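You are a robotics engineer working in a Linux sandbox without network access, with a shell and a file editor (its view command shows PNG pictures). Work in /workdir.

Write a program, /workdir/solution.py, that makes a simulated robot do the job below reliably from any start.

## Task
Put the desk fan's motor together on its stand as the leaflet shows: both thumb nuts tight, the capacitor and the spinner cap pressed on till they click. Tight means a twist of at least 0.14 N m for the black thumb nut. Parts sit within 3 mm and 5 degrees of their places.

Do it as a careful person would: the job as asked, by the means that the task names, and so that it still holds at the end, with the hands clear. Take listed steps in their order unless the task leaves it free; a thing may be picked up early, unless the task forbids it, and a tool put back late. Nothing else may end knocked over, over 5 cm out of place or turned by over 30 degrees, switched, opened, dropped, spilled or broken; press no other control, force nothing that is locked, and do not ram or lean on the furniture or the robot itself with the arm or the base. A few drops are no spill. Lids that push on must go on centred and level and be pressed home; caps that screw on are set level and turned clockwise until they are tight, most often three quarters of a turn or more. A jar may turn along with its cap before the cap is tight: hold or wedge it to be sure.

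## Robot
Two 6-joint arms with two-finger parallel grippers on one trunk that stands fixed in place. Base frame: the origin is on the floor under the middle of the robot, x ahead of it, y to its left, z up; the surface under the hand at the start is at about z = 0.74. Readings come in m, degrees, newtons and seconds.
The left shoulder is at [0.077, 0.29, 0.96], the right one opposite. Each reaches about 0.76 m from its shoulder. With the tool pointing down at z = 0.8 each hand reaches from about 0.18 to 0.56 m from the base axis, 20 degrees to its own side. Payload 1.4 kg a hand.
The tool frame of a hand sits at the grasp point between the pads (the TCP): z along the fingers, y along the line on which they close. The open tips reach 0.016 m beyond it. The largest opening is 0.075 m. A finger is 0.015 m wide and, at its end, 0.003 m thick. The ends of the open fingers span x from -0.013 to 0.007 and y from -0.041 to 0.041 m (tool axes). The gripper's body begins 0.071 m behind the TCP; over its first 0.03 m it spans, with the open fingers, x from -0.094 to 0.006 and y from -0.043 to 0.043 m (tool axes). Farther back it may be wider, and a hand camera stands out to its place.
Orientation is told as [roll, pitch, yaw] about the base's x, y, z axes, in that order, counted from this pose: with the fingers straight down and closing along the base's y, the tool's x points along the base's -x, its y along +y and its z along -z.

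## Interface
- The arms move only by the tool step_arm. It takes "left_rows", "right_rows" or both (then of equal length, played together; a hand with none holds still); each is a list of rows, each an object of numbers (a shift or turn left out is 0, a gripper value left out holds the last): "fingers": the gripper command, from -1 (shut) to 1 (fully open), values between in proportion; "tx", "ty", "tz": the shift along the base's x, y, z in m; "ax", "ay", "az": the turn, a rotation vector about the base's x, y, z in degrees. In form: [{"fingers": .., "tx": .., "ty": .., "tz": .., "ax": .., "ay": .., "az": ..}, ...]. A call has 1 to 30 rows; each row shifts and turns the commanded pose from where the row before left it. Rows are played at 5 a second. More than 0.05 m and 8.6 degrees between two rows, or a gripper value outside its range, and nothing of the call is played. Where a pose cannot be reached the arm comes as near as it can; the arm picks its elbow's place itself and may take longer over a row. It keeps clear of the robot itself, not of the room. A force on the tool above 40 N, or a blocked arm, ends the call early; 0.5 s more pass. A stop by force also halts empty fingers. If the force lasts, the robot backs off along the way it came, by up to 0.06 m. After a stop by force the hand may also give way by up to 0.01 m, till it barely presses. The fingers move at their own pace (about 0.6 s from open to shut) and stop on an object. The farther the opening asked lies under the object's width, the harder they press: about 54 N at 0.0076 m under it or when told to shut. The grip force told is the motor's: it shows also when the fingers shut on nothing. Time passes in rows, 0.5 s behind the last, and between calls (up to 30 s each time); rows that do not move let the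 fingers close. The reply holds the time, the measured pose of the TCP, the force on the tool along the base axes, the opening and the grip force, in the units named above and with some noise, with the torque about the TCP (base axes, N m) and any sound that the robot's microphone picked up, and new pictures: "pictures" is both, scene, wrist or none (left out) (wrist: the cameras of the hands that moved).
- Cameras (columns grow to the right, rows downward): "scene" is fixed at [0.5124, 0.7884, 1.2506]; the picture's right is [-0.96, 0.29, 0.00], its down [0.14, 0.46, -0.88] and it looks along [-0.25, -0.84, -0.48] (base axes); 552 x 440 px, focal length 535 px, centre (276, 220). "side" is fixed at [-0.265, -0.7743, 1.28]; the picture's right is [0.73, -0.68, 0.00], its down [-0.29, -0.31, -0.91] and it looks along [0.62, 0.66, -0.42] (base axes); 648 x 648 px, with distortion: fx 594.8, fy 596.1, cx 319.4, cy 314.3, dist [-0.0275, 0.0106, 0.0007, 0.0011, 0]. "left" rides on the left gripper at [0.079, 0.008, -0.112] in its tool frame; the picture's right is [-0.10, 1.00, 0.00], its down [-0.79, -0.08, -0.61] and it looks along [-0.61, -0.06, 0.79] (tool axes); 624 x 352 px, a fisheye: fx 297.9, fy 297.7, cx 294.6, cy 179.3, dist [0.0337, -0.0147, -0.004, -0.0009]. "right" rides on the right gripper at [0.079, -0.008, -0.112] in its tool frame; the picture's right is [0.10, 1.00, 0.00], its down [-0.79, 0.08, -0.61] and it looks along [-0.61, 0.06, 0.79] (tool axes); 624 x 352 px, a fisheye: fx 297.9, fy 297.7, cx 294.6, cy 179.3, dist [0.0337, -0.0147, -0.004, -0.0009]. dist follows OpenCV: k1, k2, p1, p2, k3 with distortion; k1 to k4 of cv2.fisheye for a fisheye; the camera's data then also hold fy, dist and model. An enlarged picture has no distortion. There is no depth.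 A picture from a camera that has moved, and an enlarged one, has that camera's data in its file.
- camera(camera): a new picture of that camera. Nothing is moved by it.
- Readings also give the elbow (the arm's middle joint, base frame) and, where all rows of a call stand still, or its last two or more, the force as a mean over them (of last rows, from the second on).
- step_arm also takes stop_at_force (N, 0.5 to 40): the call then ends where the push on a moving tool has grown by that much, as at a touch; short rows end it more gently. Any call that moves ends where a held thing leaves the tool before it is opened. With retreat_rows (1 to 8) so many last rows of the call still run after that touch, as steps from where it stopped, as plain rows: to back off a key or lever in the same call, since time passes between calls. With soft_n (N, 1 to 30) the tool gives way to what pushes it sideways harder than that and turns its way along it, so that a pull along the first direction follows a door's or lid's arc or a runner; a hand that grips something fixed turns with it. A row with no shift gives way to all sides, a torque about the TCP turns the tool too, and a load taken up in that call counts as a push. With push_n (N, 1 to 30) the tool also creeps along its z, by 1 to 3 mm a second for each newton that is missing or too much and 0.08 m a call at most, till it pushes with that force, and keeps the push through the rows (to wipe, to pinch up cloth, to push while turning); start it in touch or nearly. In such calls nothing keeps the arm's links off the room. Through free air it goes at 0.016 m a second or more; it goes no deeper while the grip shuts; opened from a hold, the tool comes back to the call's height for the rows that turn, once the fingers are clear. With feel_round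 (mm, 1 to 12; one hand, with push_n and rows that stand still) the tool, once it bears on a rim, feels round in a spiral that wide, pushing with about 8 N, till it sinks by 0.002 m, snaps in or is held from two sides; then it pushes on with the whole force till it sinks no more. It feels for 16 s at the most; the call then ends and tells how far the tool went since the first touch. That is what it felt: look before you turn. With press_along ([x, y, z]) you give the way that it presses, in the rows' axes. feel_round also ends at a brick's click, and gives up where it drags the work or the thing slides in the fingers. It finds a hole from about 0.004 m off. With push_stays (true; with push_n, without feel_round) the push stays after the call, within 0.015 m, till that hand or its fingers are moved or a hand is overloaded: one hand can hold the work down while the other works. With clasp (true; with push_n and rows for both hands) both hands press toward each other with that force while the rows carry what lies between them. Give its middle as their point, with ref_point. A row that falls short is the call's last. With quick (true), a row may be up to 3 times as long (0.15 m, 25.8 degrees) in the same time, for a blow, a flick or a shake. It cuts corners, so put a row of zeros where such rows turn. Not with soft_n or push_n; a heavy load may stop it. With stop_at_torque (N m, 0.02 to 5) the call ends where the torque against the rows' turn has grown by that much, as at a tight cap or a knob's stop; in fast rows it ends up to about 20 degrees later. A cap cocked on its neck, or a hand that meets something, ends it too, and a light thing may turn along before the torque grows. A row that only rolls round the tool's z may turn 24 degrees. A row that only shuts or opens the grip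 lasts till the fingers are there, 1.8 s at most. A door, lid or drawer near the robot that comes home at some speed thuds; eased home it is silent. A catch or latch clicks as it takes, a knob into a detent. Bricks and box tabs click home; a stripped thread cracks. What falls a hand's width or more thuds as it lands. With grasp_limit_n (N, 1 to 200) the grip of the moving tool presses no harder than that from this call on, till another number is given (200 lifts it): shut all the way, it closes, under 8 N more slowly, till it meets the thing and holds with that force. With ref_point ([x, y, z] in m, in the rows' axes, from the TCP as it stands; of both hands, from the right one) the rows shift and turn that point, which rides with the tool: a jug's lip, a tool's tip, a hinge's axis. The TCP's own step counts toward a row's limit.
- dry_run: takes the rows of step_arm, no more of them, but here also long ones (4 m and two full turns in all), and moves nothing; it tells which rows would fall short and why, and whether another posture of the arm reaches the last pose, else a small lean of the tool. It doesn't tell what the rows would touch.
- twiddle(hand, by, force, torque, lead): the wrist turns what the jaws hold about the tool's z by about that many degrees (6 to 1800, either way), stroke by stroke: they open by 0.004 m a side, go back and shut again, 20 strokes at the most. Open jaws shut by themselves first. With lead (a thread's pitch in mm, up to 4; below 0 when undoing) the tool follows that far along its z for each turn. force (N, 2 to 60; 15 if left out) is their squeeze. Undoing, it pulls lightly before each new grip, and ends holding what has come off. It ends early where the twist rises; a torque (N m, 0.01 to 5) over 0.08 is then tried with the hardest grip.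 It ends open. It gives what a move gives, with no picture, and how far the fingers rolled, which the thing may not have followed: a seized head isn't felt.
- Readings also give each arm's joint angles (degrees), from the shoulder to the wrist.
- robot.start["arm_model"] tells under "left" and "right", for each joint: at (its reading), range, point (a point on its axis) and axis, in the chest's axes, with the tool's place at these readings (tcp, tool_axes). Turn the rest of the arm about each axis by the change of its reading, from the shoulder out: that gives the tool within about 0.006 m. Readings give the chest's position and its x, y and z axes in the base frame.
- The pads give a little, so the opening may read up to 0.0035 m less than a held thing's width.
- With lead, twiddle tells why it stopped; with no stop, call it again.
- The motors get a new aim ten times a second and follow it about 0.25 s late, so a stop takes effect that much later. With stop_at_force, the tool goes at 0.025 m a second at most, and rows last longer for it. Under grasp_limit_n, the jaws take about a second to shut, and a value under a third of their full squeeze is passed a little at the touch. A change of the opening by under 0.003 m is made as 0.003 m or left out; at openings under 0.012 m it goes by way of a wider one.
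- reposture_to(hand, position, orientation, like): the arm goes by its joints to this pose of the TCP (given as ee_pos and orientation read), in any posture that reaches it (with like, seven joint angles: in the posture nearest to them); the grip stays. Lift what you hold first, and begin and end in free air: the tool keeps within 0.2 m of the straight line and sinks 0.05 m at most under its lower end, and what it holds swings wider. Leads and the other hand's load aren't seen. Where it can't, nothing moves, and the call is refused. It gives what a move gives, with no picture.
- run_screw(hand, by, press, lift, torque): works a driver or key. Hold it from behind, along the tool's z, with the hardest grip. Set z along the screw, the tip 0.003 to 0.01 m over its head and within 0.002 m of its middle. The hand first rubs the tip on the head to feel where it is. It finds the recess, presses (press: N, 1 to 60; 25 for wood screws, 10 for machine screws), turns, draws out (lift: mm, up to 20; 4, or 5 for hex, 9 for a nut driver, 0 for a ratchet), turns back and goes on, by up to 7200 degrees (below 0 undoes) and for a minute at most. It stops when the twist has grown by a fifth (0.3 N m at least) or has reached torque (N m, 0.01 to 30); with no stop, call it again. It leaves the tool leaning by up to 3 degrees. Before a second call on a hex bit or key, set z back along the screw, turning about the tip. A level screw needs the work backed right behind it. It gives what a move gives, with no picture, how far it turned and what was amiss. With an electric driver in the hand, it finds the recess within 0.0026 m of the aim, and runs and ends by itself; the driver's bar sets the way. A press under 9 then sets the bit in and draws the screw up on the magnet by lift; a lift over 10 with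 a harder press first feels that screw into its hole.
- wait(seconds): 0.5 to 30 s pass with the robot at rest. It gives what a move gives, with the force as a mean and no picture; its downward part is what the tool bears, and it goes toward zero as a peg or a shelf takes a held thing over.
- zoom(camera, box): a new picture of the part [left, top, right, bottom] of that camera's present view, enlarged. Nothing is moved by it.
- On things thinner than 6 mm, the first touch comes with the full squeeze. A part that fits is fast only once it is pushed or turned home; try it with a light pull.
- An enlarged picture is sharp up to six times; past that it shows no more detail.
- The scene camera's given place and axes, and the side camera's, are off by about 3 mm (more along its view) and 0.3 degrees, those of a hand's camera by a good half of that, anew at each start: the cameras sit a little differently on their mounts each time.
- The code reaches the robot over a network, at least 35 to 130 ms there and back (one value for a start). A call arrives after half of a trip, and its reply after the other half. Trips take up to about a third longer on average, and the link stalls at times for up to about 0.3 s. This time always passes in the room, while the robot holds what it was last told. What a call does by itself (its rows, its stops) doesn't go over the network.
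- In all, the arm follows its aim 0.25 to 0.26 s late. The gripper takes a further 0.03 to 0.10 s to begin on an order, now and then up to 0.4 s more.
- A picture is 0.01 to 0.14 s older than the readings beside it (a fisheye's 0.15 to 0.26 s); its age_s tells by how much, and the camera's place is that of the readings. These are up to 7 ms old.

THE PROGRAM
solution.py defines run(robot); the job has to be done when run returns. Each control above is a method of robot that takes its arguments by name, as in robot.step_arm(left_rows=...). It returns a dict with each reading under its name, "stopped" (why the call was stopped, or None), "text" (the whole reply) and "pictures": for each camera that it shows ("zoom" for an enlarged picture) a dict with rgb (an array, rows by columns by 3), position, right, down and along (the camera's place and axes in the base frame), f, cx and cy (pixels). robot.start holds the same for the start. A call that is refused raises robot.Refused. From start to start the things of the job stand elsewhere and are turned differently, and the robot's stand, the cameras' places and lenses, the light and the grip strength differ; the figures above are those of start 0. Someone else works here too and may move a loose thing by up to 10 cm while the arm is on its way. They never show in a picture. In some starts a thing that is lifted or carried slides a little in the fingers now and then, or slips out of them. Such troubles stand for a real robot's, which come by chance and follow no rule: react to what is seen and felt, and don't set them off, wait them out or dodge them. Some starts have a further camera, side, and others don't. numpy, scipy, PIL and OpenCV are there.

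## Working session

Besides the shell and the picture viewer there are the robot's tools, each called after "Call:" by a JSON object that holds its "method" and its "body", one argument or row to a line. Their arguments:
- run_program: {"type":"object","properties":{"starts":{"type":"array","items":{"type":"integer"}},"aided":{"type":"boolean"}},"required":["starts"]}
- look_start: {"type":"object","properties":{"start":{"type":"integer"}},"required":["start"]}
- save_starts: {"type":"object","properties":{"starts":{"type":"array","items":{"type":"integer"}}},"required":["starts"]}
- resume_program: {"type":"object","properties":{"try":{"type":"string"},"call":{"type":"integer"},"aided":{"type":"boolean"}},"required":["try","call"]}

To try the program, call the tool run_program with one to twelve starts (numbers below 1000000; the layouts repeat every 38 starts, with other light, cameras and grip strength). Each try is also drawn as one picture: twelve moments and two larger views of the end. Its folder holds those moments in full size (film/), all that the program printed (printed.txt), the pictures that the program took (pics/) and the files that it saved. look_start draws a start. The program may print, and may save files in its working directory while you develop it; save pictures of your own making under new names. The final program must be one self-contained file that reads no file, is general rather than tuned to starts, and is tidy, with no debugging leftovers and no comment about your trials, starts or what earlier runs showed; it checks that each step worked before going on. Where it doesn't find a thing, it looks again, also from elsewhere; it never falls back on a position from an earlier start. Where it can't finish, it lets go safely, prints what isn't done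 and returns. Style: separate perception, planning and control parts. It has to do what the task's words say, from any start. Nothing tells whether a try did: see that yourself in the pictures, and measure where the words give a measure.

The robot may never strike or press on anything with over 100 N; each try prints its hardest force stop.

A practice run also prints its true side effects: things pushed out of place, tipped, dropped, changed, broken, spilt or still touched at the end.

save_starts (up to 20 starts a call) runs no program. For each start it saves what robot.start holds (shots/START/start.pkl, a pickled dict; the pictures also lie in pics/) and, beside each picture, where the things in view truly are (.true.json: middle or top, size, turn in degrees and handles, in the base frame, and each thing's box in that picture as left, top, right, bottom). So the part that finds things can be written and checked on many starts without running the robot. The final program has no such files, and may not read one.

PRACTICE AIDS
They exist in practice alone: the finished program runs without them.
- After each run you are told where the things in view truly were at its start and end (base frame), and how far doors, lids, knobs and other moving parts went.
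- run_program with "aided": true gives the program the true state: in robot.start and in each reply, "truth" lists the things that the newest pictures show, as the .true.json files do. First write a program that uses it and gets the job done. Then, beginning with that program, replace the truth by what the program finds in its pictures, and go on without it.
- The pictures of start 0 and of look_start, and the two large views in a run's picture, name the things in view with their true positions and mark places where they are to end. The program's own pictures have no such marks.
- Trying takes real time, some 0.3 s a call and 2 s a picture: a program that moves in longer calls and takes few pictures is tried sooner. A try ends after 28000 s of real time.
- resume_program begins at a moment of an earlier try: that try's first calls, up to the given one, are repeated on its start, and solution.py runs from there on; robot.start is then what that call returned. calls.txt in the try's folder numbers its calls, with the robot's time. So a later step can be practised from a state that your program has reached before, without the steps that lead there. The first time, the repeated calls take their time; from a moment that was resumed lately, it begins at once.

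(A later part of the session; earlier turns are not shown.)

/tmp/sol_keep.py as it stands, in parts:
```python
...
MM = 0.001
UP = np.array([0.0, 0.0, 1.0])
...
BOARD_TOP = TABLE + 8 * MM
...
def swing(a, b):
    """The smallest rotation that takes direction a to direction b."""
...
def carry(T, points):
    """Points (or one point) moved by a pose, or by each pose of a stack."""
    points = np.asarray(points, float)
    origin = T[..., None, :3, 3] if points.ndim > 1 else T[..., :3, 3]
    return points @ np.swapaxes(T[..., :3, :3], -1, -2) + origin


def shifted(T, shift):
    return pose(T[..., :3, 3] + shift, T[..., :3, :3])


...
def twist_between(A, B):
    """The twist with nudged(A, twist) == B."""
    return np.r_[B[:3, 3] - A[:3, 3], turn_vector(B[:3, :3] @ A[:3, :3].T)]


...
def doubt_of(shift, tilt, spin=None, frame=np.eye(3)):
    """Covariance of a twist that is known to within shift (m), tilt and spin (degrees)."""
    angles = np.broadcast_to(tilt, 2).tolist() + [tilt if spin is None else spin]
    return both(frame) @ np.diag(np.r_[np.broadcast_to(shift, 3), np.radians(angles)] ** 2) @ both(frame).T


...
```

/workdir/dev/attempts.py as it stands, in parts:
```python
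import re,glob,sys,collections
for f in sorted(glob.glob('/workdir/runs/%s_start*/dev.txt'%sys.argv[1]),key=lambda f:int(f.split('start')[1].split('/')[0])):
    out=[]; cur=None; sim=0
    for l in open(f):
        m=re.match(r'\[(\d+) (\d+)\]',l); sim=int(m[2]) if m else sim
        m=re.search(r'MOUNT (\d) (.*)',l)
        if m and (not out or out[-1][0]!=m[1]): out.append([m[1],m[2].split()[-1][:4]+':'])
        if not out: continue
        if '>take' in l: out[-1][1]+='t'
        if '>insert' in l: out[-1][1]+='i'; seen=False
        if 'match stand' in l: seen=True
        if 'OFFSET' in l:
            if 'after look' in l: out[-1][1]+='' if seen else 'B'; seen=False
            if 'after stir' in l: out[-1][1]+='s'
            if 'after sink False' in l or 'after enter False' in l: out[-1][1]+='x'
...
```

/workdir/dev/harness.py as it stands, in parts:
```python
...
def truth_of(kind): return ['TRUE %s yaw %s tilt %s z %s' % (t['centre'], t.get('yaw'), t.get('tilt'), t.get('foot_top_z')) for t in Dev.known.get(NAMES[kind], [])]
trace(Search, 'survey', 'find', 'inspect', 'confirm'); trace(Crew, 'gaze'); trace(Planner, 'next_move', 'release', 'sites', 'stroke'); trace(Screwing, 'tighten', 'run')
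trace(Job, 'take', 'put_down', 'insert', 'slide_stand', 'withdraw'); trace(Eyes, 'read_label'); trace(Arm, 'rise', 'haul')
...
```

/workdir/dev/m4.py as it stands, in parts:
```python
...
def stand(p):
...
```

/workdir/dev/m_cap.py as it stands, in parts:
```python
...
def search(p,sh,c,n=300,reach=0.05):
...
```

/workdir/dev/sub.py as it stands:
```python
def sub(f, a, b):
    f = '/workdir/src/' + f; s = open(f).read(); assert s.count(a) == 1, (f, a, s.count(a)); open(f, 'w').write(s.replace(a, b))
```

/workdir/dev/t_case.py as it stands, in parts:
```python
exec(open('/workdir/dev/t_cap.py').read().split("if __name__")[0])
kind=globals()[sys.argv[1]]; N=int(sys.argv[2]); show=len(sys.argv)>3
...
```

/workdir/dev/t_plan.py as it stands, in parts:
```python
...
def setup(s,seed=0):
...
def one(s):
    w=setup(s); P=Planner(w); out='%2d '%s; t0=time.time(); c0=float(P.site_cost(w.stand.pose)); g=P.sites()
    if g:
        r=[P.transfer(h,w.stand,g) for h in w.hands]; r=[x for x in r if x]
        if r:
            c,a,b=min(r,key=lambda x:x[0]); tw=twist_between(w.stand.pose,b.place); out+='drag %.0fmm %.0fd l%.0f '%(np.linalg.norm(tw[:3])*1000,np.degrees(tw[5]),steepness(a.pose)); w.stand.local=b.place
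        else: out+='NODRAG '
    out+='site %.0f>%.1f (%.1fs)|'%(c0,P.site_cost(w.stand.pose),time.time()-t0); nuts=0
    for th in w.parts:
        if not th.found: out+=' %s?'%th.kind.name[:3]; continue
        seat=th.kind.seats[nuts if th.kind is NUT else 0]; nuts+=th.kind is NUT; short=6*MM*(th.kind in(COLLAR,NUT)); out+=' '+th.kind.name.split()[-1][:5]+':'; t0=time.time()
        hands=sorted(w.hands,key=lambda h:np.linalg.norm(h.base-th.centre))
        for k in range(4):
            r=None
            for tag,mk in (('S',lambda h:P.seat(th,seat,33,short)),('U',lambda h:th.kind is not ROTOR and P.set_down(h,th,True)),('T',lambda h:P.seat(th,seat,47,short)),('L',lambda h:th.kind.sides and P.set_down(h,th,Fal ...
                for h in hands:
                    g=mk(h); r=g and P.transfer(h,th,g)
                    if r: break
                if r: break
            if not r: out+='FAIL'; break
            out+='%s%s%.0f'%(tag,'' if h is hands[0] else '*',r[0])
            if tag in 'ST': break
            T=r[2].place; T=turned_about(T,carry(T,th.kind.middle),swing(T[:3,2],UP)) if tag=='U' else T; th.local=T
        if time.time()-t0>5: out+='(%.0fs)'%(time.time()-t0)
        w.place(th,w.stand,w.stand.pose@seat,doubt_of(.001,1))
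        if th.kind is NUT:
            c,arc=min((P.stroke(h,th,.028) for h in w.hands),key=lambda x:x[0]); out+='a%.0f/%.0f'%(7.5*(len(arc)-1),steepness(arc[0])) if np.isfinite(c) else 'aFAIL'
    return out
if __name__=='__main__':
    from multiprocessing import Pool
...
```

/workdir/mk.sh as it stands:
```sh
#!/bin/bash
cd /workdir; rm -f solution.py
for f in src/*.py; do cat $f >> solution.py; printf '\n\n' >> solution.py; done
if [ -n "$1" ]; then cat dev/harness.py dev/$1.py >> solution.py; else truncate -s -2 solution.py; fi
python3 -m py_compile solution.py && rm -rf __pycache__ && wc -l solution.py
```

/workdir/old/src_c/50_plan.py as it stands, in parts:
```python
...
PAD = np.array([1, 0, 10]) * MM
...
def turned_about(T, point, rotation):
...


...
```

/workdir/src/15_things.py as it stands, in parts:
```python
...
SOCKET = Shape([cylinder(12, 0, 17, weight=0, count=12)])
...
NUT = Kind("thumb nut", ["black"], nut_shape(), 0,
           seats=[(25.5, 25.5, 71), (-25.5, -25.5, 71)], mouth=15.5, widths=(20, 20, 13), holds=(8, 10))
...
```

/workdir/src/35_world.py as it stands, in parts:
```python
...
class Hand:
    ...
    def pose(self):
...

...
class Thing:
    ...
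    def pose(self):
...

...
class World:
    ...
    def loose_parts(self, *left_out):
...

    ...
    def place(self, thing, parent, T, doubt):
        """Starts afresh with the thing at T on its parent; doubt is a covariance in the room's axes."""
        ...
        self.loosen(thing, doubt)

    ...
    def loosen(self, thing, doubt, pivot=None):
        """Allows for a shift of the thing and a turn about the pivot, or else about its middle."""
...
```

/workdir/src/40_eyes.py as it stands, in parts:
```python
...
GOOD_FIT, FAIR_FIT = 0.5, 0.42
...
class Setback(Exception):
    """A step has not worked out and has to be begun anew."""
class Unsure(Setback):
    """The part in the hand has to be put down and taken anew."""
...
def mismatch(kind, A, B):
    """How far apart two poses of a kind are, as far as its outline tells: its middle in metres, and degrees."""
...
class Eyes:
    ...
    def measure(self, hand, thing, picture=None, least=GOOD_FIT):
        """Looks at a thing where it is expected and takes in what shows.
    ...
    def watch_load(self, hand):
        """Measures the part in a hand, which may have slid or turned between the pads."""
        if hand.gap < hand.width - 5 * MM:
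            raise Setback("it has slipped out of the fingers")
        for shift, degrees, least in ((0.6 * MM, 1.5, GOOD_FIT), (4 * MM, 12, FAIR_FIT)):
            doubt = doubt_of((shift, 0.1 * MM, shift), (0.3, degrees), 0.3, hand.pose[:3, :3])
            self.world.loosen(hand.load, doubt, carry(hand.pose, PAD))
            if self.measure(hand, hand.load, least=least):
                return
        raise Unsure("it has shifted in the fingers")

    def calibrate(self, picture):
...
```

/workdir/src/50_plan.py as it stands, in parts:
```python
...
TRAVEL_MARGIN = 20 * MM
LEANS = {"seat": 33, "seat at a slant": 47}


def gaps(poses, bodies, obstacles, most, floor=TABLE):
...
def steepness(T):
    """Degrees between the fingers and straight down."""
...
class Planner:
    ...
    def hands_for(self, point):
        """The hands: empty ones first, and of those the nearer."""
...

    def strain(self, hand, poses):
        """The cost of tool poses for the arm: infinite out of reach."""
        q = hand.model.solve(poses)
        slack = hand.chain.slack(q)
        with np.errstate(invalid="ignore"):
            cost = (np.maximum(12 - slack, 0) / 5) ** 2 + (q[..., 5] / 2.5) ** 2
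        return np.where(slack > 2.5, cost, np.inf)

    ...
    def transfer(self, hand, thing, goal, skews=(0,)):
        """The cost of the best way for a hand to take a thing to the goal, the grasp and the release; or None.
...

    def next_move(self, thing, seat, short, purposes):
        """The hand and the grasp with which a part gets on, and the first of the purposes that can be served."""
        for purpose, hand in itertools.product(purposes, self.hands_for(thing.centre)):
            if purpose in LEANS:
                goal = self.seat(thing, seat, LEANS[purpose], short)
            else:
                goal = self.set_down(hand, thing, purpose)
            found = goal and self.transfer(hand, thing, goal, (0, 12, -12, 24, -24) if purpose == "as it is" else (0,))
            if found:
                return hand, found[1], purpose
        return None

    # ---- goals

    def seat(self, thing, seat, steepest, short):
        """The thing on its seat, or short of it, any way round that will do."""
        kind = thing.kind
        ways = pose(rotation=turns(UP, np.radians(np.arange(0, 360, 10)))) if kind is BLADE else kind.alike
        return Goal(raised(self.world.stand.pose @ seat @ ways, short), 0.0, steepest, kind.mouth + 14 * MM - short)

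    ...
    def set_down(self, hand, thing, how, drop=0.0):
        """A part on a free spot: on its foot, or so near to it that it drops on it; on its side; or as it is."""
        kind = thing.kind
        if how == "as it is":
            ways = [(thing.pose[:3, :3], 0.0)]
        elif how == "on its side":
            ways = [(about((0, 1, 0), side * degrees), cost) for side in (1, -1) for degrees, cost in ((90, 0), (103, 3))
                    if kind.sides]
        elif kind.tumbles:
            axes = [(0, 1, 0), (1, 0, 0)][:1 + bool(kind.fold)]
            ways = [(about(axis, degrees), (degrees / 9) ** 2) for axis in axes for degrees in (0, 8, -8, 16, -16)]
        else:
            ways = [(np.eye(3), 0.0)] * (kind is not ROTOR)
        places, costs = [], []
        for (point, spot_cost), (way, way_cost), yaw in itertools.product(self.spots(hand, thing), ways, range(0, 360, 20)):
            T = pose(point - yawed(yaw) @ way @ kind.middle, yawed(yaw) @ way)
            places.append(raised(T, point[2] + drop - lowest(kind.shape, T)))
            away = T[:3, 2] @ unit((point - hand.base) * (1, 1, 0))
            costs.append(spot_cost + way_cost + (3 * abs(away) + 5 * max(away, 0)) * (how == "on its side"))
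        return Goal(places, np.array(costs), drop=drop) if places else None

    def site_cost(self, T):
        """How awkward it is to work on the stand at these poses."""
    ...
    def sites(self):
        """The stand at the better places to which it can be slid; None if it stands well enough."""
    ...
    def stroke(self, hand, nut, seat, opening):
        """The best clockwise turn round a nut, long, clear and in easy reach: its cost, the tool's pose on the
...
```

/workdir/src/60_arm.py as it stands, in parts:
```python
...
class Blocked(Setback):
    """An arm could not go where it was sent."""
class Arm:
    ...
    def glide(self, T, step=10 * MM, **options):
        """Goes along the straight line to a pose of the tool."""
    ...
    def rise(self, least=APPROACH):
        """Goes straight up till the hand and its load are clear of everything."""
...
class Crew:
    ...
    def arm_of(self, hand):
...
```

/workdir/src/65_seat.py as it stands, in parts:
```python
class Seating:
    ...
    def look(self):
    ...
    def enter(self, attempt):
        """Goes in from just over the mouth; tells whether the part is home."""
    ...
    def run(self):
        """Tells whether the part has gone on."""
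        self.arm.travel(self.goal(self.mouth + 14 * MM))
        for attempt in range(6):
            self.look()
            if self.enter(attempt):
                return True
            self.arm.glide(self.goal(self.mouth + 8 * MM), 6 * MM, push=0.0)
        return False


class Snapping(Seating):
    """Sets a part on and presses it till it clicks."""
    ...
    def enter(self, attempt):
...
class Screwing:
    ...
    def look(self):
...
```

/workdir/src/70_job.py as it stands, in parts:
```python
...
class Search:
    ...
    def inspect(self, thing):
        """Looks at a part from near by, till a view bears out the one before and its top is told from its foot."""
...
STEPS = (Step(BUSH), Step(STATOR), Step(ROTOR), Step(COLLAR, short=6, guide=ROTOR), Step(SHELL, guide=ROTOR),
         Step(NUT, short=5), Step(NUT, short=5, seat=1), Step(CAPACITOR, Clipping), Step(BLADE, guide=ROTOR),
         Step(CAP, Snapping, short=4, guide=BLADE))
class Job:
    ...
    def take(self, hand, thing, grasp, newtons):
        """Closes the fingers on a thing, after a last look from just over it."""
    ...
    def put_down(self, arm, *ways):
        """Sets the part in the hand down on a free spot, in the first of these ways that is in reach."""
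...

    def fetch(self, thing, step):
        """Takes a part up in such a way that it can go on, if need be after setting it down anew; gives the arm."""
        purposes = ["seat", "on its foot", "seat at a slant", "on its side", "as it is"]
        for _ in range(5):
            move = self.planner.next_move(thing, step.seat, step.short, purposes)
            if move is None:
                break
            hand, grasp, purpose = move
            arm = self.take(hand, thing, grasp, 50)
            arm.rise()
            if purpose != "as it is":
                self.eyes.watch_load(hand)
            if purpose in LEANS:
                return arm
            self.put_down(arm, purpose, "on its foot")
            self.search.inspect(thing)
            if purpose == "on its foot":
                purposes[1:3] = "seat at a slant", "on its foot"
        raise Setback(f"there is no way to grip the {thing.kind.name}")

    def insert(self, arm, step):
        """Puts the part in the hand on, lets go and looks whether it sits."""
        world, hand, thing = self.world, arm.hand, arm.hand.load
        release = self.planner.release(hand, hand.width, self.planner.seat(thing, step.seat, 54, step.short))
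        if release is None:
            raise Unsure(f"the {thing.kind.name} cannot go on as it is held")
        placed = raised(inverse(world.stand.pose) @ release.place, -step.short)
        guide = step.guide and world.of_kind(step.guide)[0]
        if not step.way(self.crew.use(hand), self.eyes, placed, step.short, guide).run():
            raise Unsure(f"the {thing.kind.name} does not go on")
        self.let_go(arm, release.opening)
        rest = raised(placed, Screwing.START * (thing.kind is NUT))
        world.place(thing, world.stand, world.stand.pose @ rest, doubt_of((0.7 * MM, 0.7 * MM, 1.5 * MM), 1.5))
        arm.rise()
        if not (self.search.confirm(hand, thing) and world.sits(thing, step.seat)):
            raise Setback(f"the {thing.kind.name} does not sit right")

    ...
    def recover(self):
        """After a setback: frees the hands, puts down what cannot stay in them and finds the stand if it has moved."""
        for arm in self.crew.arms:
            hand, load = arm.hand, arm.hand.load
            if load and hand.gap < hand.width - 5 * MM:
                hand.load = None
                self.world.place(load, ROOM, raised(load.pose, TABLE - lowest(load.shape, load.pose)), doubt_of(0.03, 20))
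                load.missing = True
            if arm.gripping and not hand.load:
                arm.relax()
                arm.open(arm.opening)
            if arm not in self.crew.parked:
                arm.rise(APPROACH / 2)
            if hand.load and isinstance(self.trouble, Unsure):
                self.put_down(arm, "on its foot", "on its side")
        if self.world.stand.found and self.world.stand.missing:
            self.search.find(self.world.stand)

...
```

```bash
cd /workdir && python3 - <<'EOF'
import sys; sys.path.insert(0,'/workdir/dev')
from sub import sub
sub('50_plan.py','''    def next_move(self, thing, seat, short, purposes):
        """The hand and the grasp with which a part gets on, and the first of the purposes that can be served."""
        for purpose, hand in itertools.product(purposes, self.hands_for(thing.centre)):
            if purpose in LEANS:
                goal = self.seat(thing, seat, LEANS[purpose], short)
            else:
                goal = self.set_down(hand, thing, purpose)
            found = goal and self.transfer(hand, thing, goal, (0, 12, -12, 24, -24) if purpose == "as it is" else (0,))
            if found:
                return hand, found[1], purpose
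        return None
''','''    def next_move(self, thing, purposes, step=None):
        """The hand and the grasp with which a part gets on, and the first of the purposes that can be served."""
        for purpose, hand in itertools.product(purposes, self.hands_for(thing.centre)):
            goal = self.seat(step, LEANS[purpose]) if purpose in LEANS else self.set_down(hand, thing, purpose)
            found = goal and self.transfer(hand, thing, goal, (0, 12, -12, 24, -24) if purpose == "as it is" else (0,))
            if found:
                return hand, found[1], purpose
        return None

    def part_in_the_way(self, thing):
        """The neighbour without which a part could be taken, or None."""
        for other in sorted(self.world.loose_parts(thing), key=lambda p: np.linalg.norm(p.centre - thing.centre))[:3]:
            local, other.local = other.local, None
            move = self.next_move(thing, ["as it is"])
            other.local = local
            if move:
                return other
        return None
''')
sub('50_plan.py','''    def seat(self, thing, seat, steepest, short):
        """The thing on its seat, or short of it, any way round that will do."""
        kind = thing.kind
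''','''    def seat(self, step, steepest):
        """The part of a step on its seat, or short of it, any way round that will do."""
        kind, short = step.kind, step.short
''')
sub('50_plan.py','self.world.stand.pose @ seat @ ways, short)','self.world.stand.pose @ step.seat @ ways, short)')
sub('70_job.py','self.planner.seat(thing, step.seat, 54, step.short)','self.planner.seat(step, 54)')
sub('70_job.py','''    def fetch(self, thing, step):
        """Takes a part up in such a way that it can go on, if need be after setting it down anew; gives the arm."""
        purposes = ["seat", "on its foot", "seat at a slant", "on its side", "as it is"]
        for _ in range(5):
            move = self.planner.next_move(thing, step.seat, step.short, purposes)
            if move is None:
                break
            hand, grasp, purpose = move
            arm = self.take(hand, thing, grasp, 50)
            arm.rise()
            if purpose != "as it is":
                self.eyes.watch_load(hand)
            if purpose in LEANS:
                return arm
            self.put_down(arm, purpose, "on its foot")
            self.search.inspect(thing)
            if purpose == "on its foot":
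                purposes[1:3] = "seat at a slant", "on its foot"
        raise Setback(f"there is no way to grip the {thing.kind.name}")
''','''    def lift(self, thing, hand, grasp, purpose):
        """Takes a part up. Unless it is to go on its seat now, sets it down anew and looks how it lies."""
        arm = self.take(hand, thing, grasp, 50)
        arm.rise()
        if purpose != "as it is":
            self.eyes.watch_load(hand)
        if purpose not in LEANS:
            self.put_down(arm, purpose, "on its foot")
            self.search.inspect(thing)

    def make_room(self, thing):
        """Sets aside the part that keeps the hands from this one."""
        other = self.planner.part_in_the_way(thing)
        if other:
            self.search.inspect(other)
        move = other and self.planner.next_move(other, ["on its foot", "on its side", "as it is"])
        if not move:
            raise Setback(f"there is no way to grip the {thing.kind.name}")
        self.lift(other, *move)
        self.search.inspect(thing)

    def fetch(self, thing, step):
        """Takes a part up in such a way that it can go on, if need be after setting it down anew; gives the arm."""
        purposes = ["seat", "on its foot", "seat at a slant", "on its side", "as it is"]
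        for _ in range(6):
            move = self.planner.next_move(thing, purposes, step)
            if move is None:
                self.make_room(thing)
                continue
            self.lift(thing, *move)
            if move[2] in LEANS:
                return self.crew.arm_of(thing.parent)
            if move[2] == "on its foot":
                purposes[1:3] = "seat at a slant", "on its foot"
        raise Setback(f"the {thing.kind.name} cannot be taken so that it goes on")
''')
sub('70_job.py','''        for arm in self.crew.arms:
            hand, load = arm.hand, arm.hand.load
''','''        due = next((part for part in self.world.parts if not part.fitted), None)
        for arm in self.crew.arms:
            hand, load = arm.hand, arm.hand.load
''')
sub('70_job.py','if hand.load and isinstance(self.trouble, Unsure):','if hand.load and (hand.load is not due or isinstance(self.trouble, Unsure)):')
EOF
cd dev; cat > t_plan2.py <<'EOF'
from t_plan import *
PURP=["seat", "on its foot", "seat at a slant", "on its side","as it is"]
def nm(P,th,purposes,step=None):
    hands=P.hands_for(th.centre)
    for how,h in itertools.product(purposes,hands):
        g=P.seat(step,LEANS[how]) if how in LEANS else P.set_down(h,th,how); r=g and P.transfer(h,th,g,(0,12,-12,24,-24) if how=='as it is' else (0,))
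        if r:
            tag='SUTLA'[PURP.index(how)]; T=r[2].place
            if tag not in 'ST': th.local=turned_about(T,carry(T,th.kind.middle),swing(T[:3,2],UP)) if tag=='U' else T
            return '%s%s%.0f'%(tag,'' if h is hands[0] else '*',r[0])+('[%.0f/%.0f]'%(steepness(r[1].pose),steepness(r[2].pose)) if tag in 'ATL' else '')
def work(w,out):
    P=Planner(w); c0=float(P.site_cost(w.stand.pose)); g=P.sites()
    if g:
        r=[P.transfer(h,w.stand,g) for h in w.hands]; r=[x for x in r if x]
        if r:
            c,a,b=min(r,key=lambda x:x[0]); tw=twist_between(w.stand.pose,b.place); out+='drag %.0fmm %.0fd l%.0f '%(np.linalg.norm(tw[:3])*1000,np.degrees(tw[5]),steepness(a.pose)); w.stand.local=b.place
        else: out+='NODRAG '
    out+='site %.0f>%.1f|'%(c0,P.site_cost(w.stand.pose))
    for th,step in zip(w.parts,STEPS):
        if not th.found: out+=' %s?'%th.kind.name[:3]; continue
        out+=' '+th.kind.name.split()[-1][:4]+':'; t0=time.time()
        for k in range(6):
            r=nm(P,th,PURP,step)
            if not r:
                o=P.part_in_the_way(th); r=o and nm(P,o,["on its foot","on its side","as it is"])
                if not r: out+='FAIL'; break
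                out+='{%s %s}'%(o.kind.name,r); continue
            out+=r
            if r[0] in 'ST': break
        else: out+='LOOP'
        if time.time()-t0>8: out+='(%.0fs)'%(time.time()-t0)
        w.place(th,w.stand,w.stand.pose@step.seat,doubt_of(.001,1))
        if th.kind is NUT:
            c,first,deg=min((P.stroke(h,th,step.seat,.028) for h in w.hands),key=lambda x:x[0]); out+='a%.0f/%.0f'%(deg,steepness(first)) if np.isfinite(c) else 'aFAIL'
    return out
def one(s):
    w=setup(s); w.fixtures.append((SOCKET,pose((*w.parts[2].pose[:2,3],BOARD_TOP)))); return work(w,'%2d '%s)
if __name__=='__main__':
    from multiprocessing import Pool
    for o in Pool(2).imap(one,[int(x) for x in sys.argv[1:]] or range(38)): print(o,flush=True)
EOF
export OMP_NUM_THREADS=1; time python3 t_plan2.py 21
```

```text
21 drag 126mm -30d l25 site 83>6.8| bush:FAIL stat:S1 roto:S2 coll:S3 shel:S2 nut:S0a142/24 nut:U11S1a98/12 capa:U8S1 blad:S1 cap:S1
real	0m19.791s
user	0m19.011s
sys	0m0.573s
```

```bash
cd /workdir/dev && cat > t21.py <<'EOF'
from t_plan2 import *
w=setup(21); w.fixtures.append((SOCKET,pose((*w.parts[2].pose[:2,3],BOARD_TOP)))); P=Planner(w); th=w.parts[0]; rot=w.parts[2]
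keep=rot.local; rot.local=None; tl=th.local
for how in PURP: th.local=tl; print('bush',how,nm(P,th,[how],STEPS[0]))
th.local=tl
fx=w.fixtures[:]
for k in range(len(fx)):
    w.fixtures=fx[:k]+fx[k+1:]; th.local=tl; print('without fixture',k,nm(P,th,['as it is'],STEPS[0]))
w.fixtures=fx; th.local=tl; rot.local=keep
for how in PURP[3:]: rot.local=keep; print('rotor',how,nm(P,rot,[how]))
EOF
export OMP_NUM_THREADS=1; time python3 t21.py
```

```text
bush seat None
bush on its foot U7
bush seat at a slant None
bush on its side L5[30/30]
bush as it is None
without fixture 0 None
without fixture 1 None
without fixture 2 None
without fixture 3 None
rotor on its side L10[55/35]
rotor as it is A5[20/20]
real	0m8.667s
user	0m8.261s
sys	0m0.366s
```

```bash
cd /workdir && python3 - <<'EOF'
import sys; sys.path.insert(0,'/workdir/dev')
from sub import sub
sub('50_plan.py','''LEANS = {"seat": 33, "seat at a slant": 47}
''','''LEANS = {"seat": 33, "seat at a slant": 47}
WAYS_DOWN = ("on its foot", "on its side", "as it is")
''')
sub('50_plan.py','self.next_move(thing, ["as it is"])','self.next_move(thing, WAYS_DOWN)')
sub('70_job.py','self.planner.next_move(other, ["on its foot", "on its side", "as it is"])','self.planner.next_move(other, WAYS_DOWN)')
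EOF
cd dev; export OMP_NUM_THREADS=1; time python3 t_plan2.py 21; cd ..; sed -i "s/'next_move', 'release'/'next_move', 'part_in_the_way', 'release'/" dev/harness.py; ./mk.sh full
```

```text
21 drag 126mm -30d l25 site 83>6.8| bush:{rotor L17[55/35]}U14S2(11s) stat:S1 roto:T7[45/45] coll:S3 shel:S2 nut:S0a142/24 nut:U11S1a98/12 capa:U8S1 blad:S1 cap:S1
2717 solution.py
real	0m25.891s
user	0m25.229s
sys	0m0.526s
```

Call:
{"method": "run_program", "body": {
  "starts": [21,59]
}}

```text
start 21: the program ran to its end; ended at 1428 s after 713 calls; force stops 0; side effects: none; picture: runs/040_start21/film.png
truly, at the start (base frame, m): blue motor stand middle [0.542, 0.021, 0.783], turned 108.0 degrees; bronze bush middle [0.661, 0.278, 0.747], turned -88.0 degrees; wound stator middle [0.42, -0.158, 0.761], turned 22.0 degrees; rotor with its shaft middle [0.605, 0.275, 0.804], turned -90.0 degrees; red fibre collar middle [0.626, 0.333, 0.753], turned 89.0 degrees; front motor shell middle [0.371, -0.369, 0.755], turned 20.0 degrees; teal fan blade middle [0.531, -0.367, 0.761], turned 160.0 degrees; black thumb nut middle [0.387, 0.297, 0.754], turned -44.0 degrees; black thumb nut middle [0.363, 0.219, 0.749], turned 92.0 degrees; yellow run capacitor middle [0.426, 0.208, 0.755], turned -65.0 degrees; white spinner cap middle [0.453, 0.355, 0.755], turned 155.0 degrees; large fan parts board middle [0.507, -0.283, 0.744], turned -91.0 degrees; small fan parts board middle [0.51, 0.275, 0.752], turned -90.0 degrees
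truly, at the end (base frame, m): blue motor stand middle [0.439, 0.024, 0.783], turned 61.0 degrees; bronze bush middle [0.432, 0.014, 0.766], turned -165.0 degrees; wound stator middle [0.433, 0.012, 0.786], turned -119.0 degrees; rotor with its shaft middle [0.433, 0.014, 0.814], turned -42.0 degrees; red fibre collar middle [0.433, 0.014, 0.8], turned 75.0 degrees; front motor shell middle [0.433, 0.014, 0.805], turned 60.0 degrees; teal fan blade middle [0.441, 0.009, 0.843], turned 7.0 degrees; black thumb nut middle [0.423, 0.048, 0.817], turned -161.0 degrees; black thumb nut middle [0.443, -0.022, 0.817], turned -63.0 degrees; yellow run capacitor middle [0.463, 0.066, 0.767], turned 60.0 degrees; white spinner cap middle [0.433, 0.014, 0.866], turned 33.0 degrees; mug middle [0.17, -0.66, 0.847], turned 110.0 degrees; large fan parts board middle [0.507, -0.283, 0.744], turned -91.0 degrees; small fan parts board middle [0.512, 0.274, 0.752], turned -89.0 degrees; insulating tape middle [-0.03, -0.62, 0.809], turned 90.0 degrees; green water bowl middle [0.08, -0.78, 0.828], turned 90.0 degrees
Setback: out of reach
Setback: the stand is not where it was
The motor is put together.
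calls 713 sim 1428.3 real 2954 cpu 393

start 59: the program ran to its end; ended at 1480 s after 809 calls; force stops 0; side effects: none; picture: runs/040_start59/film.png
truly, at the start (base frame, m): blue motor stand middle [0.542, 0.021, 0.783], turned 108.0 degrees; bronze bush middle [0.661, 0.278, 0.747], turned -88.0 degrees; wound stator middle [0.42, -0.158, 0.761], turned 22.0 degrees; rotor with its shaft middle [0.605, 0.275, 0.804], turned -90.0 degrees; red fibre collar middle [0.626, 0.333, 0.753], turned 89.0 degrees; front motor shell middle [0.371, -0.369, 0.755], turned 20.0 degrees; teal fan blade middle [0.531, -0.367, 0.761], turned 160.0 degrees; black thumb nut middle [0.387, 0.297, 0.754], turned -44.0 degrees; black thumb nut middle [0.363, 0.219, 0.749], turned 92.0 degrees; yellow run capacitor middle [0.426, 0.208, 0.755], turned -65.0 degrees; white spinner cap middle [0.453, 0.355, 0.755], turned 155.0 degrees; mug middle [0.17, -0.66, 0.847], turned 110.0 degrees; large fan parts board middle [0.507, -0.283, 0.744], turned -91.0 degrees; insulating tape middle [-0.03, -0.62, 0.809], turned 90.0 degrees; small fan parts board middle [0.51, 0.275, 0.752], turned -90.0 degrees; green water bowl middle [0.08, -0.78, 0.828], turned 90.0 degrees
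truly, at the end (base frame, m): blue motor stand middle [0.437, 0.02, 0.783], turned 77.0 degrees; bronze bush middle [0.433, 0.008, 0.766], turned -100.0 degrees; wound stator middle [0.434, 0.008, 0.786], turned -103.0 degrees; rotor with its shaft middle [0.433, 0.008, 0.814], turned -32.0 degrees; red fibre collar middle [0.433, 0.009, 0.8], turned 62.0 degrees; front motor shell middle [0.433, 0.008, 0.805], turned 77.0 degrees; teal fan blade middle [0.443, 0.005, 0.843], turned 13.0 degrees; black thumb nut middle [0.415, 0.039, 0.817], turned -137.0 degrees; black thumb nut middle [0.453, -0.022, 0.817], turned -70.0 degrees; yellow run capacitor middle [0.448, 0.067, 0.767], turned 76.0 degrees; white spinner cap middle [0.433, 0.008, 0.866], turned 18.0 degrees; mug middle [0.17, -0.66, 0.847], turned 110.0 degrees; large fan parts board middle [0.507, -0.283, 0.744], turned -91.0 degrees; small fan parts board middle [0.508, 0.275, 0.752], turned -90.0 degrees; insulating tape middle [-0.03, -0.62, 0.809], turned 90.0 degrees; green water bowl middle [0.08, -0.78, 0.828], turned 90.0 degrees
The motor is put together.
calls 809 sim 1479.8 real 3149 cpu 361
```

```bash
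cd /workdir; python3 dev/attempts.py 040; grep -n "RECOVER" runs/040_start21/dev.txt | cut -c1-200; n=$(grep -n "RECOVER" runs/040_start21/dev.txt | tail -1 | cut -d: -f1); sed -n "$((n-8)),$((n+14))p" runs/040_start21/dev.txt | grep -v "glide\|step" | cut -c1-220; n=$(grep -n "RECOVER" runs/040_start21/dev.txt | head -1 | cut -d: -f1); sed -n "$((n-12)),$((n+1))p" runs/040_start21/dev.txt | cut -c1-220
```

```text
start21   1428 bush:tttiss stat:tisssx!i!i roto:tis coll:ti shel:tis nut:ti nut:ttis capa:tti blad:tissxs cap:ti
start59   1480 bush:ttti stat:ti roto:ti coll:tis shel:tissxss nut:ti nut:tti capa:ttix blad:ti cap:ti
460:[172 427] RECOVER Blocked('out of reach') postures < glide < run < insert < mount < persist
474:[178 438] RECOVER Setback('the stand is not where it was') watch_stand < look < run < insert < mount < persist
[173 429] >insert right Step
[173 429] >release right 0.062 Goal
[173 429] <release Reach(steep 3 w 62 open 68 at [427.6   12.67 802.57]) cpu 0.0
[176 438] match stator score 0.82 share 1.00 inn [ 0.59 -0.13 -0.84 -0.16  0.01  0.25] sd [0.63 0.19 0.68 0.47 1.48 0.34] chi 2 t 0.4
[177 438] match stand score 0.14 share 0.63 inn [-1.69  0.49  1.13  0.13  0.26 -1.49] sd [1.1  1.01 0.58 0.16 0.18 0.24] chi 33 t 0.6
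[178 438] match stand score 0.40 share 0.62 inn [ -1.92   1.44   1.01  -0.36  -0.02 -14.47] sd [5.19 5.11 0.58 0.16 0.18 4.01] chi 18 t 2.6
[178 438] RECOVER Setback('the stand is not where it was') watch_stand < look < run < insert < mount < persist
[178 438] >rise 0.015
[179 444] <rise None cpu 0.1
[179 444] >find stand
[179 444] >gaze [427.59  25.54 740.  ] 0.28 ()
[181 451] <gaze left cpu 0.3
[182 451] match small board score 0.78 share 0.38 inn [-3.25 -0.91 -1.22 -0.28  0.27  0.05] sd [1.29 1.06 0.77 0.18 0.21 0.15] chi 7 t 0.1
[182 451] match large board score 0.89 share 0.36 inn [ 0.34  0.36 -0.34 -0.12 -0.15 -0.13] sd [1.26 0.57 0.94 0.11 0.14 0.15] chi 1 t 0.1
[182 451] sightings stand [('0.57', [426.0, 15.0])]
[183 451] identify stand score 0.79 share 0.96 tilt 0 [427.89  25.37 783.91] t 6.1
[183 451] FOUND stand [427.86  25.32 784.19] tilt 0 []
[168 413]      glide [  0.12  -0.11 -13.99] -> [-0.62 -1.57 -9.27 -0.69  0.75  0.1 ] lag [ 0.28 -2.48  0.65 -0.21  0.41  0.19] 1.0
[169 414]    step r 4  [438.   24.2 807. ] F [5.5, 4.1, -3.2] M [0.01, -0.01, 0.04] g 61.7  
[169 414]      glide [  0.62   1.58 -13.95] -> [-0.48 -1.13 -3.94 -0.32  0.5  -0.  ] lag [ 0.31 -1.82  0.62 -0.39  0.21  0.32] 1.0
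[170 415]    step r 2  [438.3  24.3 806.4] F [3.0, 2.6, -1.1] M [-0.08, 0.05, -0.02] g 61.5  
[170 415]      glide [ 0.48  1.14 -4.02] -> [ 0.18 -1.35  3.35 -0.21 -0.21  0.08] lag [ 0.2  -0.59 -0.1  -0.3   0.11  0.35] 1.0
[170 415] OFFSET stator before stir [-1.3  -0.51  2.36] mouth 50 tilt 0.30 spin -0.08 goal [-0.18  1.35]
[171 420]    step r 23  [440.   22.5 806.8] F [2.3, 2.3, -2.6] M [-0.06, 0.01, -0.08] g 61.5  
[171 420] OFFSET stator after stir False (0.0015, 4, 0.9) [-2.03 -1.55  2.77] mouth 50 tilt 0.28 spin 0.16 goal [-1.11  2.32]
[171 420] OFFSET stator before stir [-2.03 -1.55  2.77] mouth 50 tilt 0.28 spin 0.16 goal [-1.11  2.32]
[172 427]    step r 29  [438.5  24.9 806.5] F [3.8, 3.7, -0.6] M [0.03, -0.05, 0.03] g 61.5  
[172 427] OFFSET stator after stir False (0.004, 1, 1.2) [-0.77 -0.42  2.55] mouth 50 tilt 0.59 spin 0.16 goal [-0.31  0.79]
[172 427] OFFSET stator after sink False  [-0.77 -0.42  2.55] mouth 50 tilt 0.59 spin 0.16 goal [-0.31  0.79]
[172 427] RECOVER Blocked('out of reach') postures < glide < run < insert < mount < persist
[172 427] >rise 0.015
```

View /workdir/runs/040_start21/film.png

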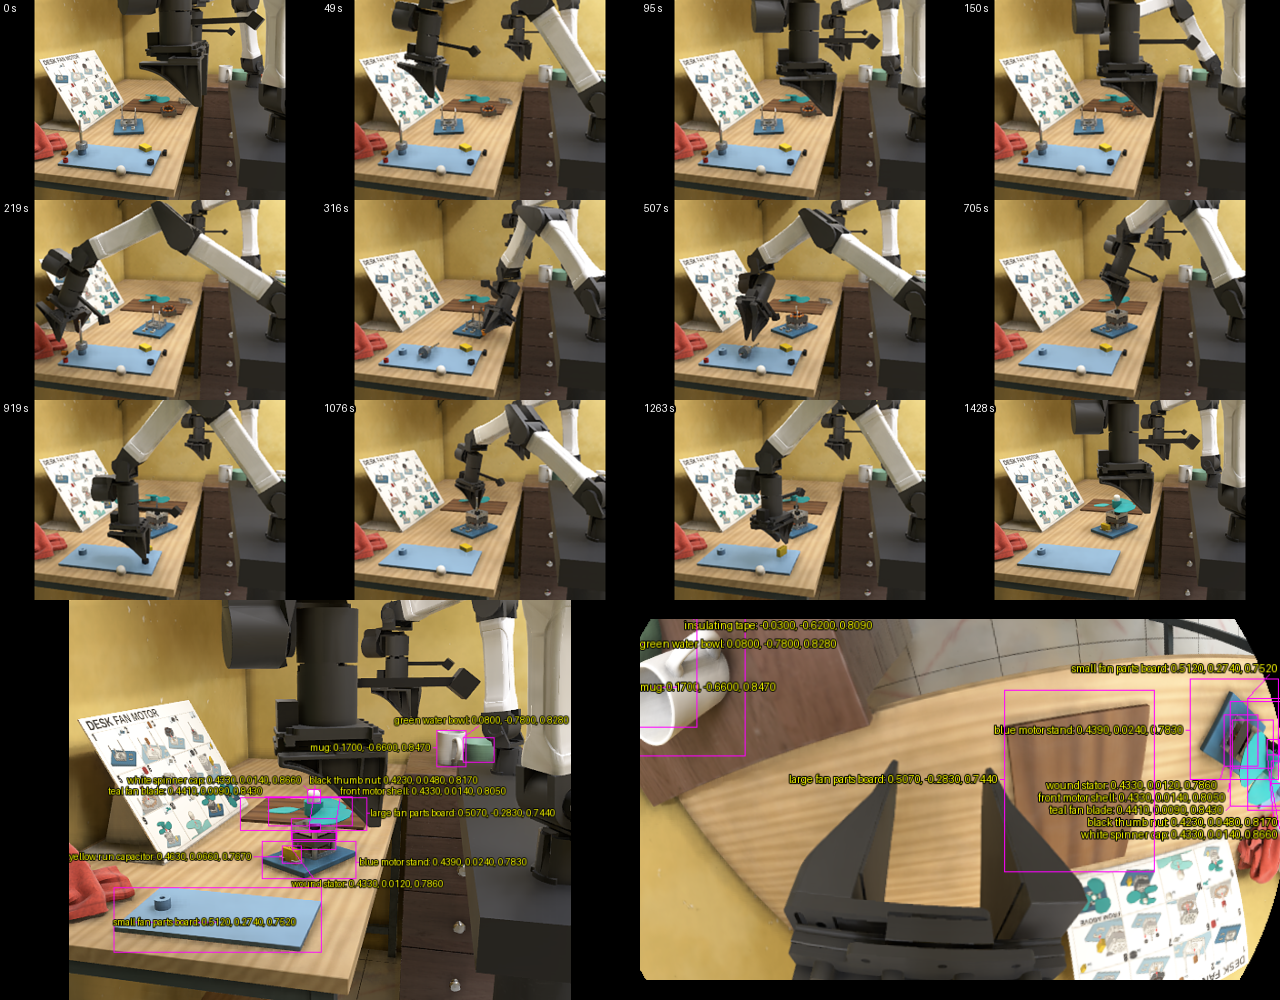

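```bash
cd /workdir && awk '/MOUNT 1/,/DONE 1/' runs/040_start21/dev.txt | sed -n '/>insert/,$p' | cut -c1-190 | head -62
```

```text
[161 395] >insert right Step
[161 395] >release right 0.062 Goal
[161 395] <release Reach(steep 10 w 62 open 68 at [425.32  14.23 797.75]) cpu 0.0
[162 401]    step r 15  [438.2  26.2 863.1] F [-0.3, 0.3, -1.8] M [0.02, 0.0, -0.04] g 61.7  
[163 401] match stator score 0.85 share 1.00 inn [-0.1  -0.26 -6.21  6.77 -1.41  0.17] sd [0.2  0.67 0.67 1.48 0.47 0.35] chi 89 t 1.1
[164 401] match stand score 0.77 share 0.52 inn [-1.3   0.33 -0.48  0.26  0.11  0.02] sd [1.12 1.07 0.61 0.18 0.18 0.25] chi 4 t 0.5
[164 401] OFFSET stator after look None  [ 2.69  0.92 57.48] mouth 50 tilt 7.08 spin -0.10 goal [ 0.48 -1.86]
[165 405]    step r 3  [439.   25.4 856. ] F [-4.6, -4.4, -4.6] M [0.03, -0.02, 0.07] g 61.5  
[165 405]      glide [ 0.48 -1.86 -5.27] -> [-0.1  -0.62 -0.69  0.2  -0.05  0.09] lag [ 0.23  0.22 -1.09  0.71  0.58  0.35] 
[165 405] OFFSET stator before sink [-0.6  -0.04 51.8 ] mouth 50 tilt 0.21 spin -0.09 goal [0.1  0.63]
[166 406]    step r 2  [440.1  27.  855.1] F [3.4, 2.4, 1.8] M [0.09, 0.12, -0.01] g 61.5  
[166 406]      glide [ 0.1   0.63 -4.81] -> [ 0.92  0.91  3.85  0.19 -0.15  0.08] lag [ 0.18 -0.62  2.57 -1.47  0.45  0.32] 1.0
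[166 406] OFFSET stator before stir [ 1.12 -0.72 50.84] mouth 50 tilt 0.24 spin -0.08 goal [-0.92 -0.91]
[167 411]    step r 22  [439.7  25.2 848.3] F [2.7, 1.1, -3.1] M [-0.03, 0.05, -0.01] g 61.5  
[167 411] OFFSET stator after stir True (0.0044, 0, 0.9) [ 0.07  0.19 44.19] mouth 50 tilt 0.37 spin 0.03 goal [ 0.11 -0.12]
[168 413]    step r 4  [438.1  24.  824.8] F [2.9, 1.7, -4.1] M [0.03, 0.04, 0.01] g 61.5  
[168 413]      glide [  0.12  -0.11 -13.99] -> [-0.62 -1.57 -9.27 -0.69  0.75  0.1 ] lag [ 0.28 -2.48  0.65 -0.21  0.41  0.19] 1.0
[169 414]    step r 4  [438.   24.2 807. ] F [5.5, 4.1, -3.2] M [0.01, -0.01, 0.04] g 61.7  
[169 414]      glide [  0.62   1.58 -13.95] -> [-0.48 -1.13 -3.94 -0.32  0.5  -0.  ] lag [ 0.31 -1.82  0.62 -0.39  0.21  0.32] 1.0
[170 415]    step r 2  [438.3  24.3 806.4] F [3.0, 2.6, -1.1] M [-0.08, 0.05, -0.02] g 61.5  
[170 415]      glide [ 0.48  1.14 -4.02] -> [ 0.18 -1.35  3.35 -0.21 -0.21  0.08] lag [ 0.2  -0.59 -0.1  -0.3   0.11  0.35] 1.0
[170 415] OFFSET stator before stir [-1.3  -0.51  2.36] mouth 50 tilt 0.30 spin -0.08 goal [-0.18  1.35]
[171 420]    step r 23  [440.   22.5 806.8] F [2.3, 2.3, -2.6] M [-0.06, 0.01, -0.08] g 61.5  
[171 420] OFFSET stator after stir False (0.0015, 4, 0.9) [-2.03 -1.55  2.77] mouth 50 tilt 0.28 spin 0.16 goal [-1.11  2.32]
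[171 420] OFFSET stator before stir [-2.03 -1.55  2.77] mouth 50 tilt 0.28 spin 0.16 goal [-1.11  2.32]
[172 427]    step r 29  [438.5  24.9 806.5] F [3.8, 3.7, -0.6] M [0.03, -0.05, 0.03] g 61.5  
[172 427] OFFSET stator after stir False (0.004, 1, 1.2) [-0.77 -0.42  2.55] mouth 50 tilt 0.59 spin 0.16 goal [-0.31  0.79]
[172 427] OFFSET stator after sink False  [-0.77 -0.42  2.55] mouth 50 tilt 0.59 spin 0.16 goal [-0.31  0.79]
[172 427] RECOVER Blocked('out of reach') postures < glide < run < insert < mount < persist
[172 427] >rise 0.015
[173 429]    step r 4  [440.3  25.2 847.4] F [3.9, 4.2, -2.2] M [0.03, 0.04, -0.01] g 61.5  
[173 429]      glide [ 0.  0. 40.] -> [ 0.3   0.63  0.8  -0.01  0.01  0.11] lag [ 0.06 -0.57 -0.3  -0.04  0.19  0.08] 
[173 429] <rise None cpu 0.1
[173 429] MOUNT 1 stator
[173 429] >insert right Step
[173 429] >release right 0.062 Goal
[173 429] <release Reach(steep 3 w 62 open 68 at [427.6   12.67 802.57]) cpu 0.0
[174 436]    step r 30  [432.2  13.5 861.3] F [3.0, 2.9, -3.3] M [0.0, -0.01, 0.01] g 61.7  
[175 438]    step r 8  [438.   15.1 866. ] F [5.7, 5.4, -2.5] M [-0.02, 0.04, 0.04] g 61.7  
[176 438] match stator score 0.82 share 1.00 inn [ 0.59 -0.13 -0.84 -0.16  0.01  0.25] sd [0.63 0.19 0.68 0.47 1.48 0.34] chi 2 t 0.4
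[177 438] match stand score 0.14 share 0.63 inn [-1.69  0.49  1.13  0.13  0.26 -1.49] sd [1.1  1.01 0.58 0.16 0.18 0.24] chi 33 t 0.6
[178 438] match stand score 0.40 share 0.62 inn [ -1.92   1.44   1.01  -0.36  -0.02 -14.47] sd [5.19 5.11 0.58 0.16 0.18 4.01] chi 18 t 2.6
[178 438] RECOVER Setback('the stand is not where it was') watch_stand < look < run < insert < mount < persist
[178 438] >rise 0.015
[179 444]    step r 2  [438.4  15.8 875.7] F [-7.0, -6.1, -4.3] M [0.05, -0.02, 0.0] g 61.7  
[179 444]      glide [ 0.  0. 10.] -> [ 0.2   0.36 -0.1  -0.06  0.15  0.06] lag [-0.01 -0.56 -0.3  -0.06 -0.43  0.08] 
[179 444] <rise None cpu 0.1
[179 444] >find stand
[179 444] >gaze [427.59  25.54 740.  ] 0.28 ()
[180 448]    step r 15  [ 282.5 -448.2  969.3] F [2.6, -1.3, -2.7] M [-0.05, 0.05, -0.04] g 61.7  
[181 451]    step l 14  [442.9  21.1 892.3] F [-4.9, 2.5, -1.2] M [-0.01, -0.04, -0.05] g 20.2  
[181 451] <gaze left cpu 0.3
[182 451] match small board score 0.78 share 0.38 inn [-3.25 -0.91 -1.22 -0.28  0.27  0.05] sd [1.29 1.06 0.77 0.18 0.21 0.15] chi 7 t 0.1
[182 451] match large board score 0.89 share 0.36 inn [ 0.34  0.36 -0.34 -0.12 -0.15 -0.13] sd [1.26 0.57 0.94 0.11 0.14 0.15] chi 1 t 0.1
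[182 451] sightings stand [('0.57', [426.0, 15.0])]
[183 451] identify stand score 0.79 share 0.96 tilt 0 [427.89  25.37 783.91] t 6.1
[183 451] FOUND stand [427.86  25.32 784.19] tilt 0 []
[183 451] <find None cpu 7.5
[183 451] MOUNT 1 stator
[183 451] >insert right Step
[183 451] >release right 0.062 Goal
[183 451] <release Reach(steep 3 w 62 open 68 at [423.73  13.22 803.24]) cpu 0.0
```

```bash
cd /workdir && python3 - <<'EOF'
import sys; sys.path.insert(0,'/workdir/dev')
from sub import sub
sub('40_eyes.py','''        for shift, degrees, least in ((0.6 * MM, 1.5, GOOD_FIT), (4 * MM, 12, FAIR_FIT)):
            doubt = doubt_of((shift, 0.1 * MM, shift), (0.3, degrees), 0.3, hand.pose[:3, :3])
            self.world.loosen(hand.load, doubt, carry(hand.pose, PAD))
            if self.measure(hand, hand.load, least=least):
                return
        raise Unsure("it has shifted in the fingers")
''','''        load, before, seen = hand.load, hand.load.local, False
        for shift, degrees, least in ((0.6 * MM, 1.5, GOOD_FIT), (4 * MM, 12, FAIR_FIT)):
            doubt = doubt_of((shift, 0.1 * MM, shift), (0.3, degrees), 0.3, hand.pose[:3, :3])
            self.world.loosen(load, doubt, carry(hand.pose, PAD))
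            seen = self.measure(hand, load, least=GOOD_FIT if seen else least) or seen
            distance, angle = mismatch(load.kind, before, load.local)
            if seen and distance < 2 * MM and angle < 5:
                return
        if not seen:
            raise Unsure("it has shifted in the fingers")
''')
sub('65_seat.py','''            self.look()
            if self.enter(attempt):
                return True
            self.arm.glide(self.goal(self.mouth + 8 * MM), 6 * MM, push=0.0)
''','''            self.look()
            way_back = self.goal(self.mouth + 8 * MM)
            if self.arm.planner.strain(self.hand, way_back, 0.5) == np.inf:
                raise Blocked("the way back would be out of reach")
            if self.enter(attempt):
                return True
            self.arm.glide(way_back, 6 * MM, push=0.0)
''')
sub('50_plan.py','''    def strain(self, hand, poses):
        """The cost of tool poses for the arm: infinite out of reach."""''','''    def strain(self, hand, poses, least=2.5):
        """The cost of tool poses for the arm: infinite where its slack is under the least."""''')
sub('50_plan.py','np.where(slack > 2.5, cost, np.inf)','np.where(slack > least, cost, np.inf)')
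EOF
cd dev; cat > t_mix.py <<'EOF'
from t_plan2 import *
def mix(n):
    rng=np.random.default_rng(n); a,b,c,d=rng.integers(0,38,4); w=setup(int(a)); srcs=[setup(int(b)),setup(int(c))]; e=setup(int(d))
    for k,th in enumerate(w.parts):
        big=int(th.kind.widths[0]>30*MM); o=srcs[big]
        if o.parts[k].found: th.local=shifted(o.parts[k].local,(w.boards[big].centre-o.boards[big].centre)*(1,1,0))
    for big in (0,1): w.boards[big].local=shifted(srcs[big].boards[big].local,(w.boards[big].centre-srcs[big].boards[big].centre)*(1,1,0))
    T=shifted(e.stand.local,(w.boards[0].centre-e.boards[0].centre)*(1,1,0))
    w.stand.local=T; w.fixtures.append((SOCKET,pose((*w.parts[2].pose[:2,3],BOARD_TOP))))
    return w,'%d (%d %d %d %d) '%(n,a,b,c,d)
def onem(n):
    try: return work(*mix(n))
    except Exception as x:
        import traceback; return '%d EXC '%n+traceback.format_exc()[-400:]
if __name__=='__main__':
    from multiprocessing import Pool
    for o in Pool(2).imap(onem,range(int(sys.argv[1]),int(sys.argv[2]))): print(o,flush=True)
EOF
export OMP_NUM_THREADS=1; nohup python3 t_mix.py 0 120 > mix.txt 2>&1 &
sleep 560; cd /workdir/dev; wc -l mix.txt; grep -E "FAIL|LOOP|EXC|NODRAG|\{" mix.txt | cut -c1-260
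```

```text
97 mix.txt
11 (5 4 30 18) drag 102mm -0d l5 site 4>0.3| bush:S2 stat:S1 roto:S0 coll:S1 shel:S2 nut:S0a112/0 nut:U8S0a60/12 capa:U7S0 blad:S1 cap:FAIL
32 (33 6 32 21) drag 133mm -30d l15 site 51>3.3| bush:{rotor L11[55/35]}U13S2 stat:S0 roto:T7[45/45] coll:S2 shel:S1 nut:S0a142/24 nut:S0a98/12 capa:U8S1 blad:S1 cap:S1
87 (23 21 0 29) drag 141mm 45d l20 site 77>7.4| bush:{rotor L17[45/45]}U18S2 stat:S1 roto:T8[50/40] coll:S3 shel:S3 nut:S0a105/0 nut:U11S0a82/0 capa:U8S1 blad:S2 cap:S1
```

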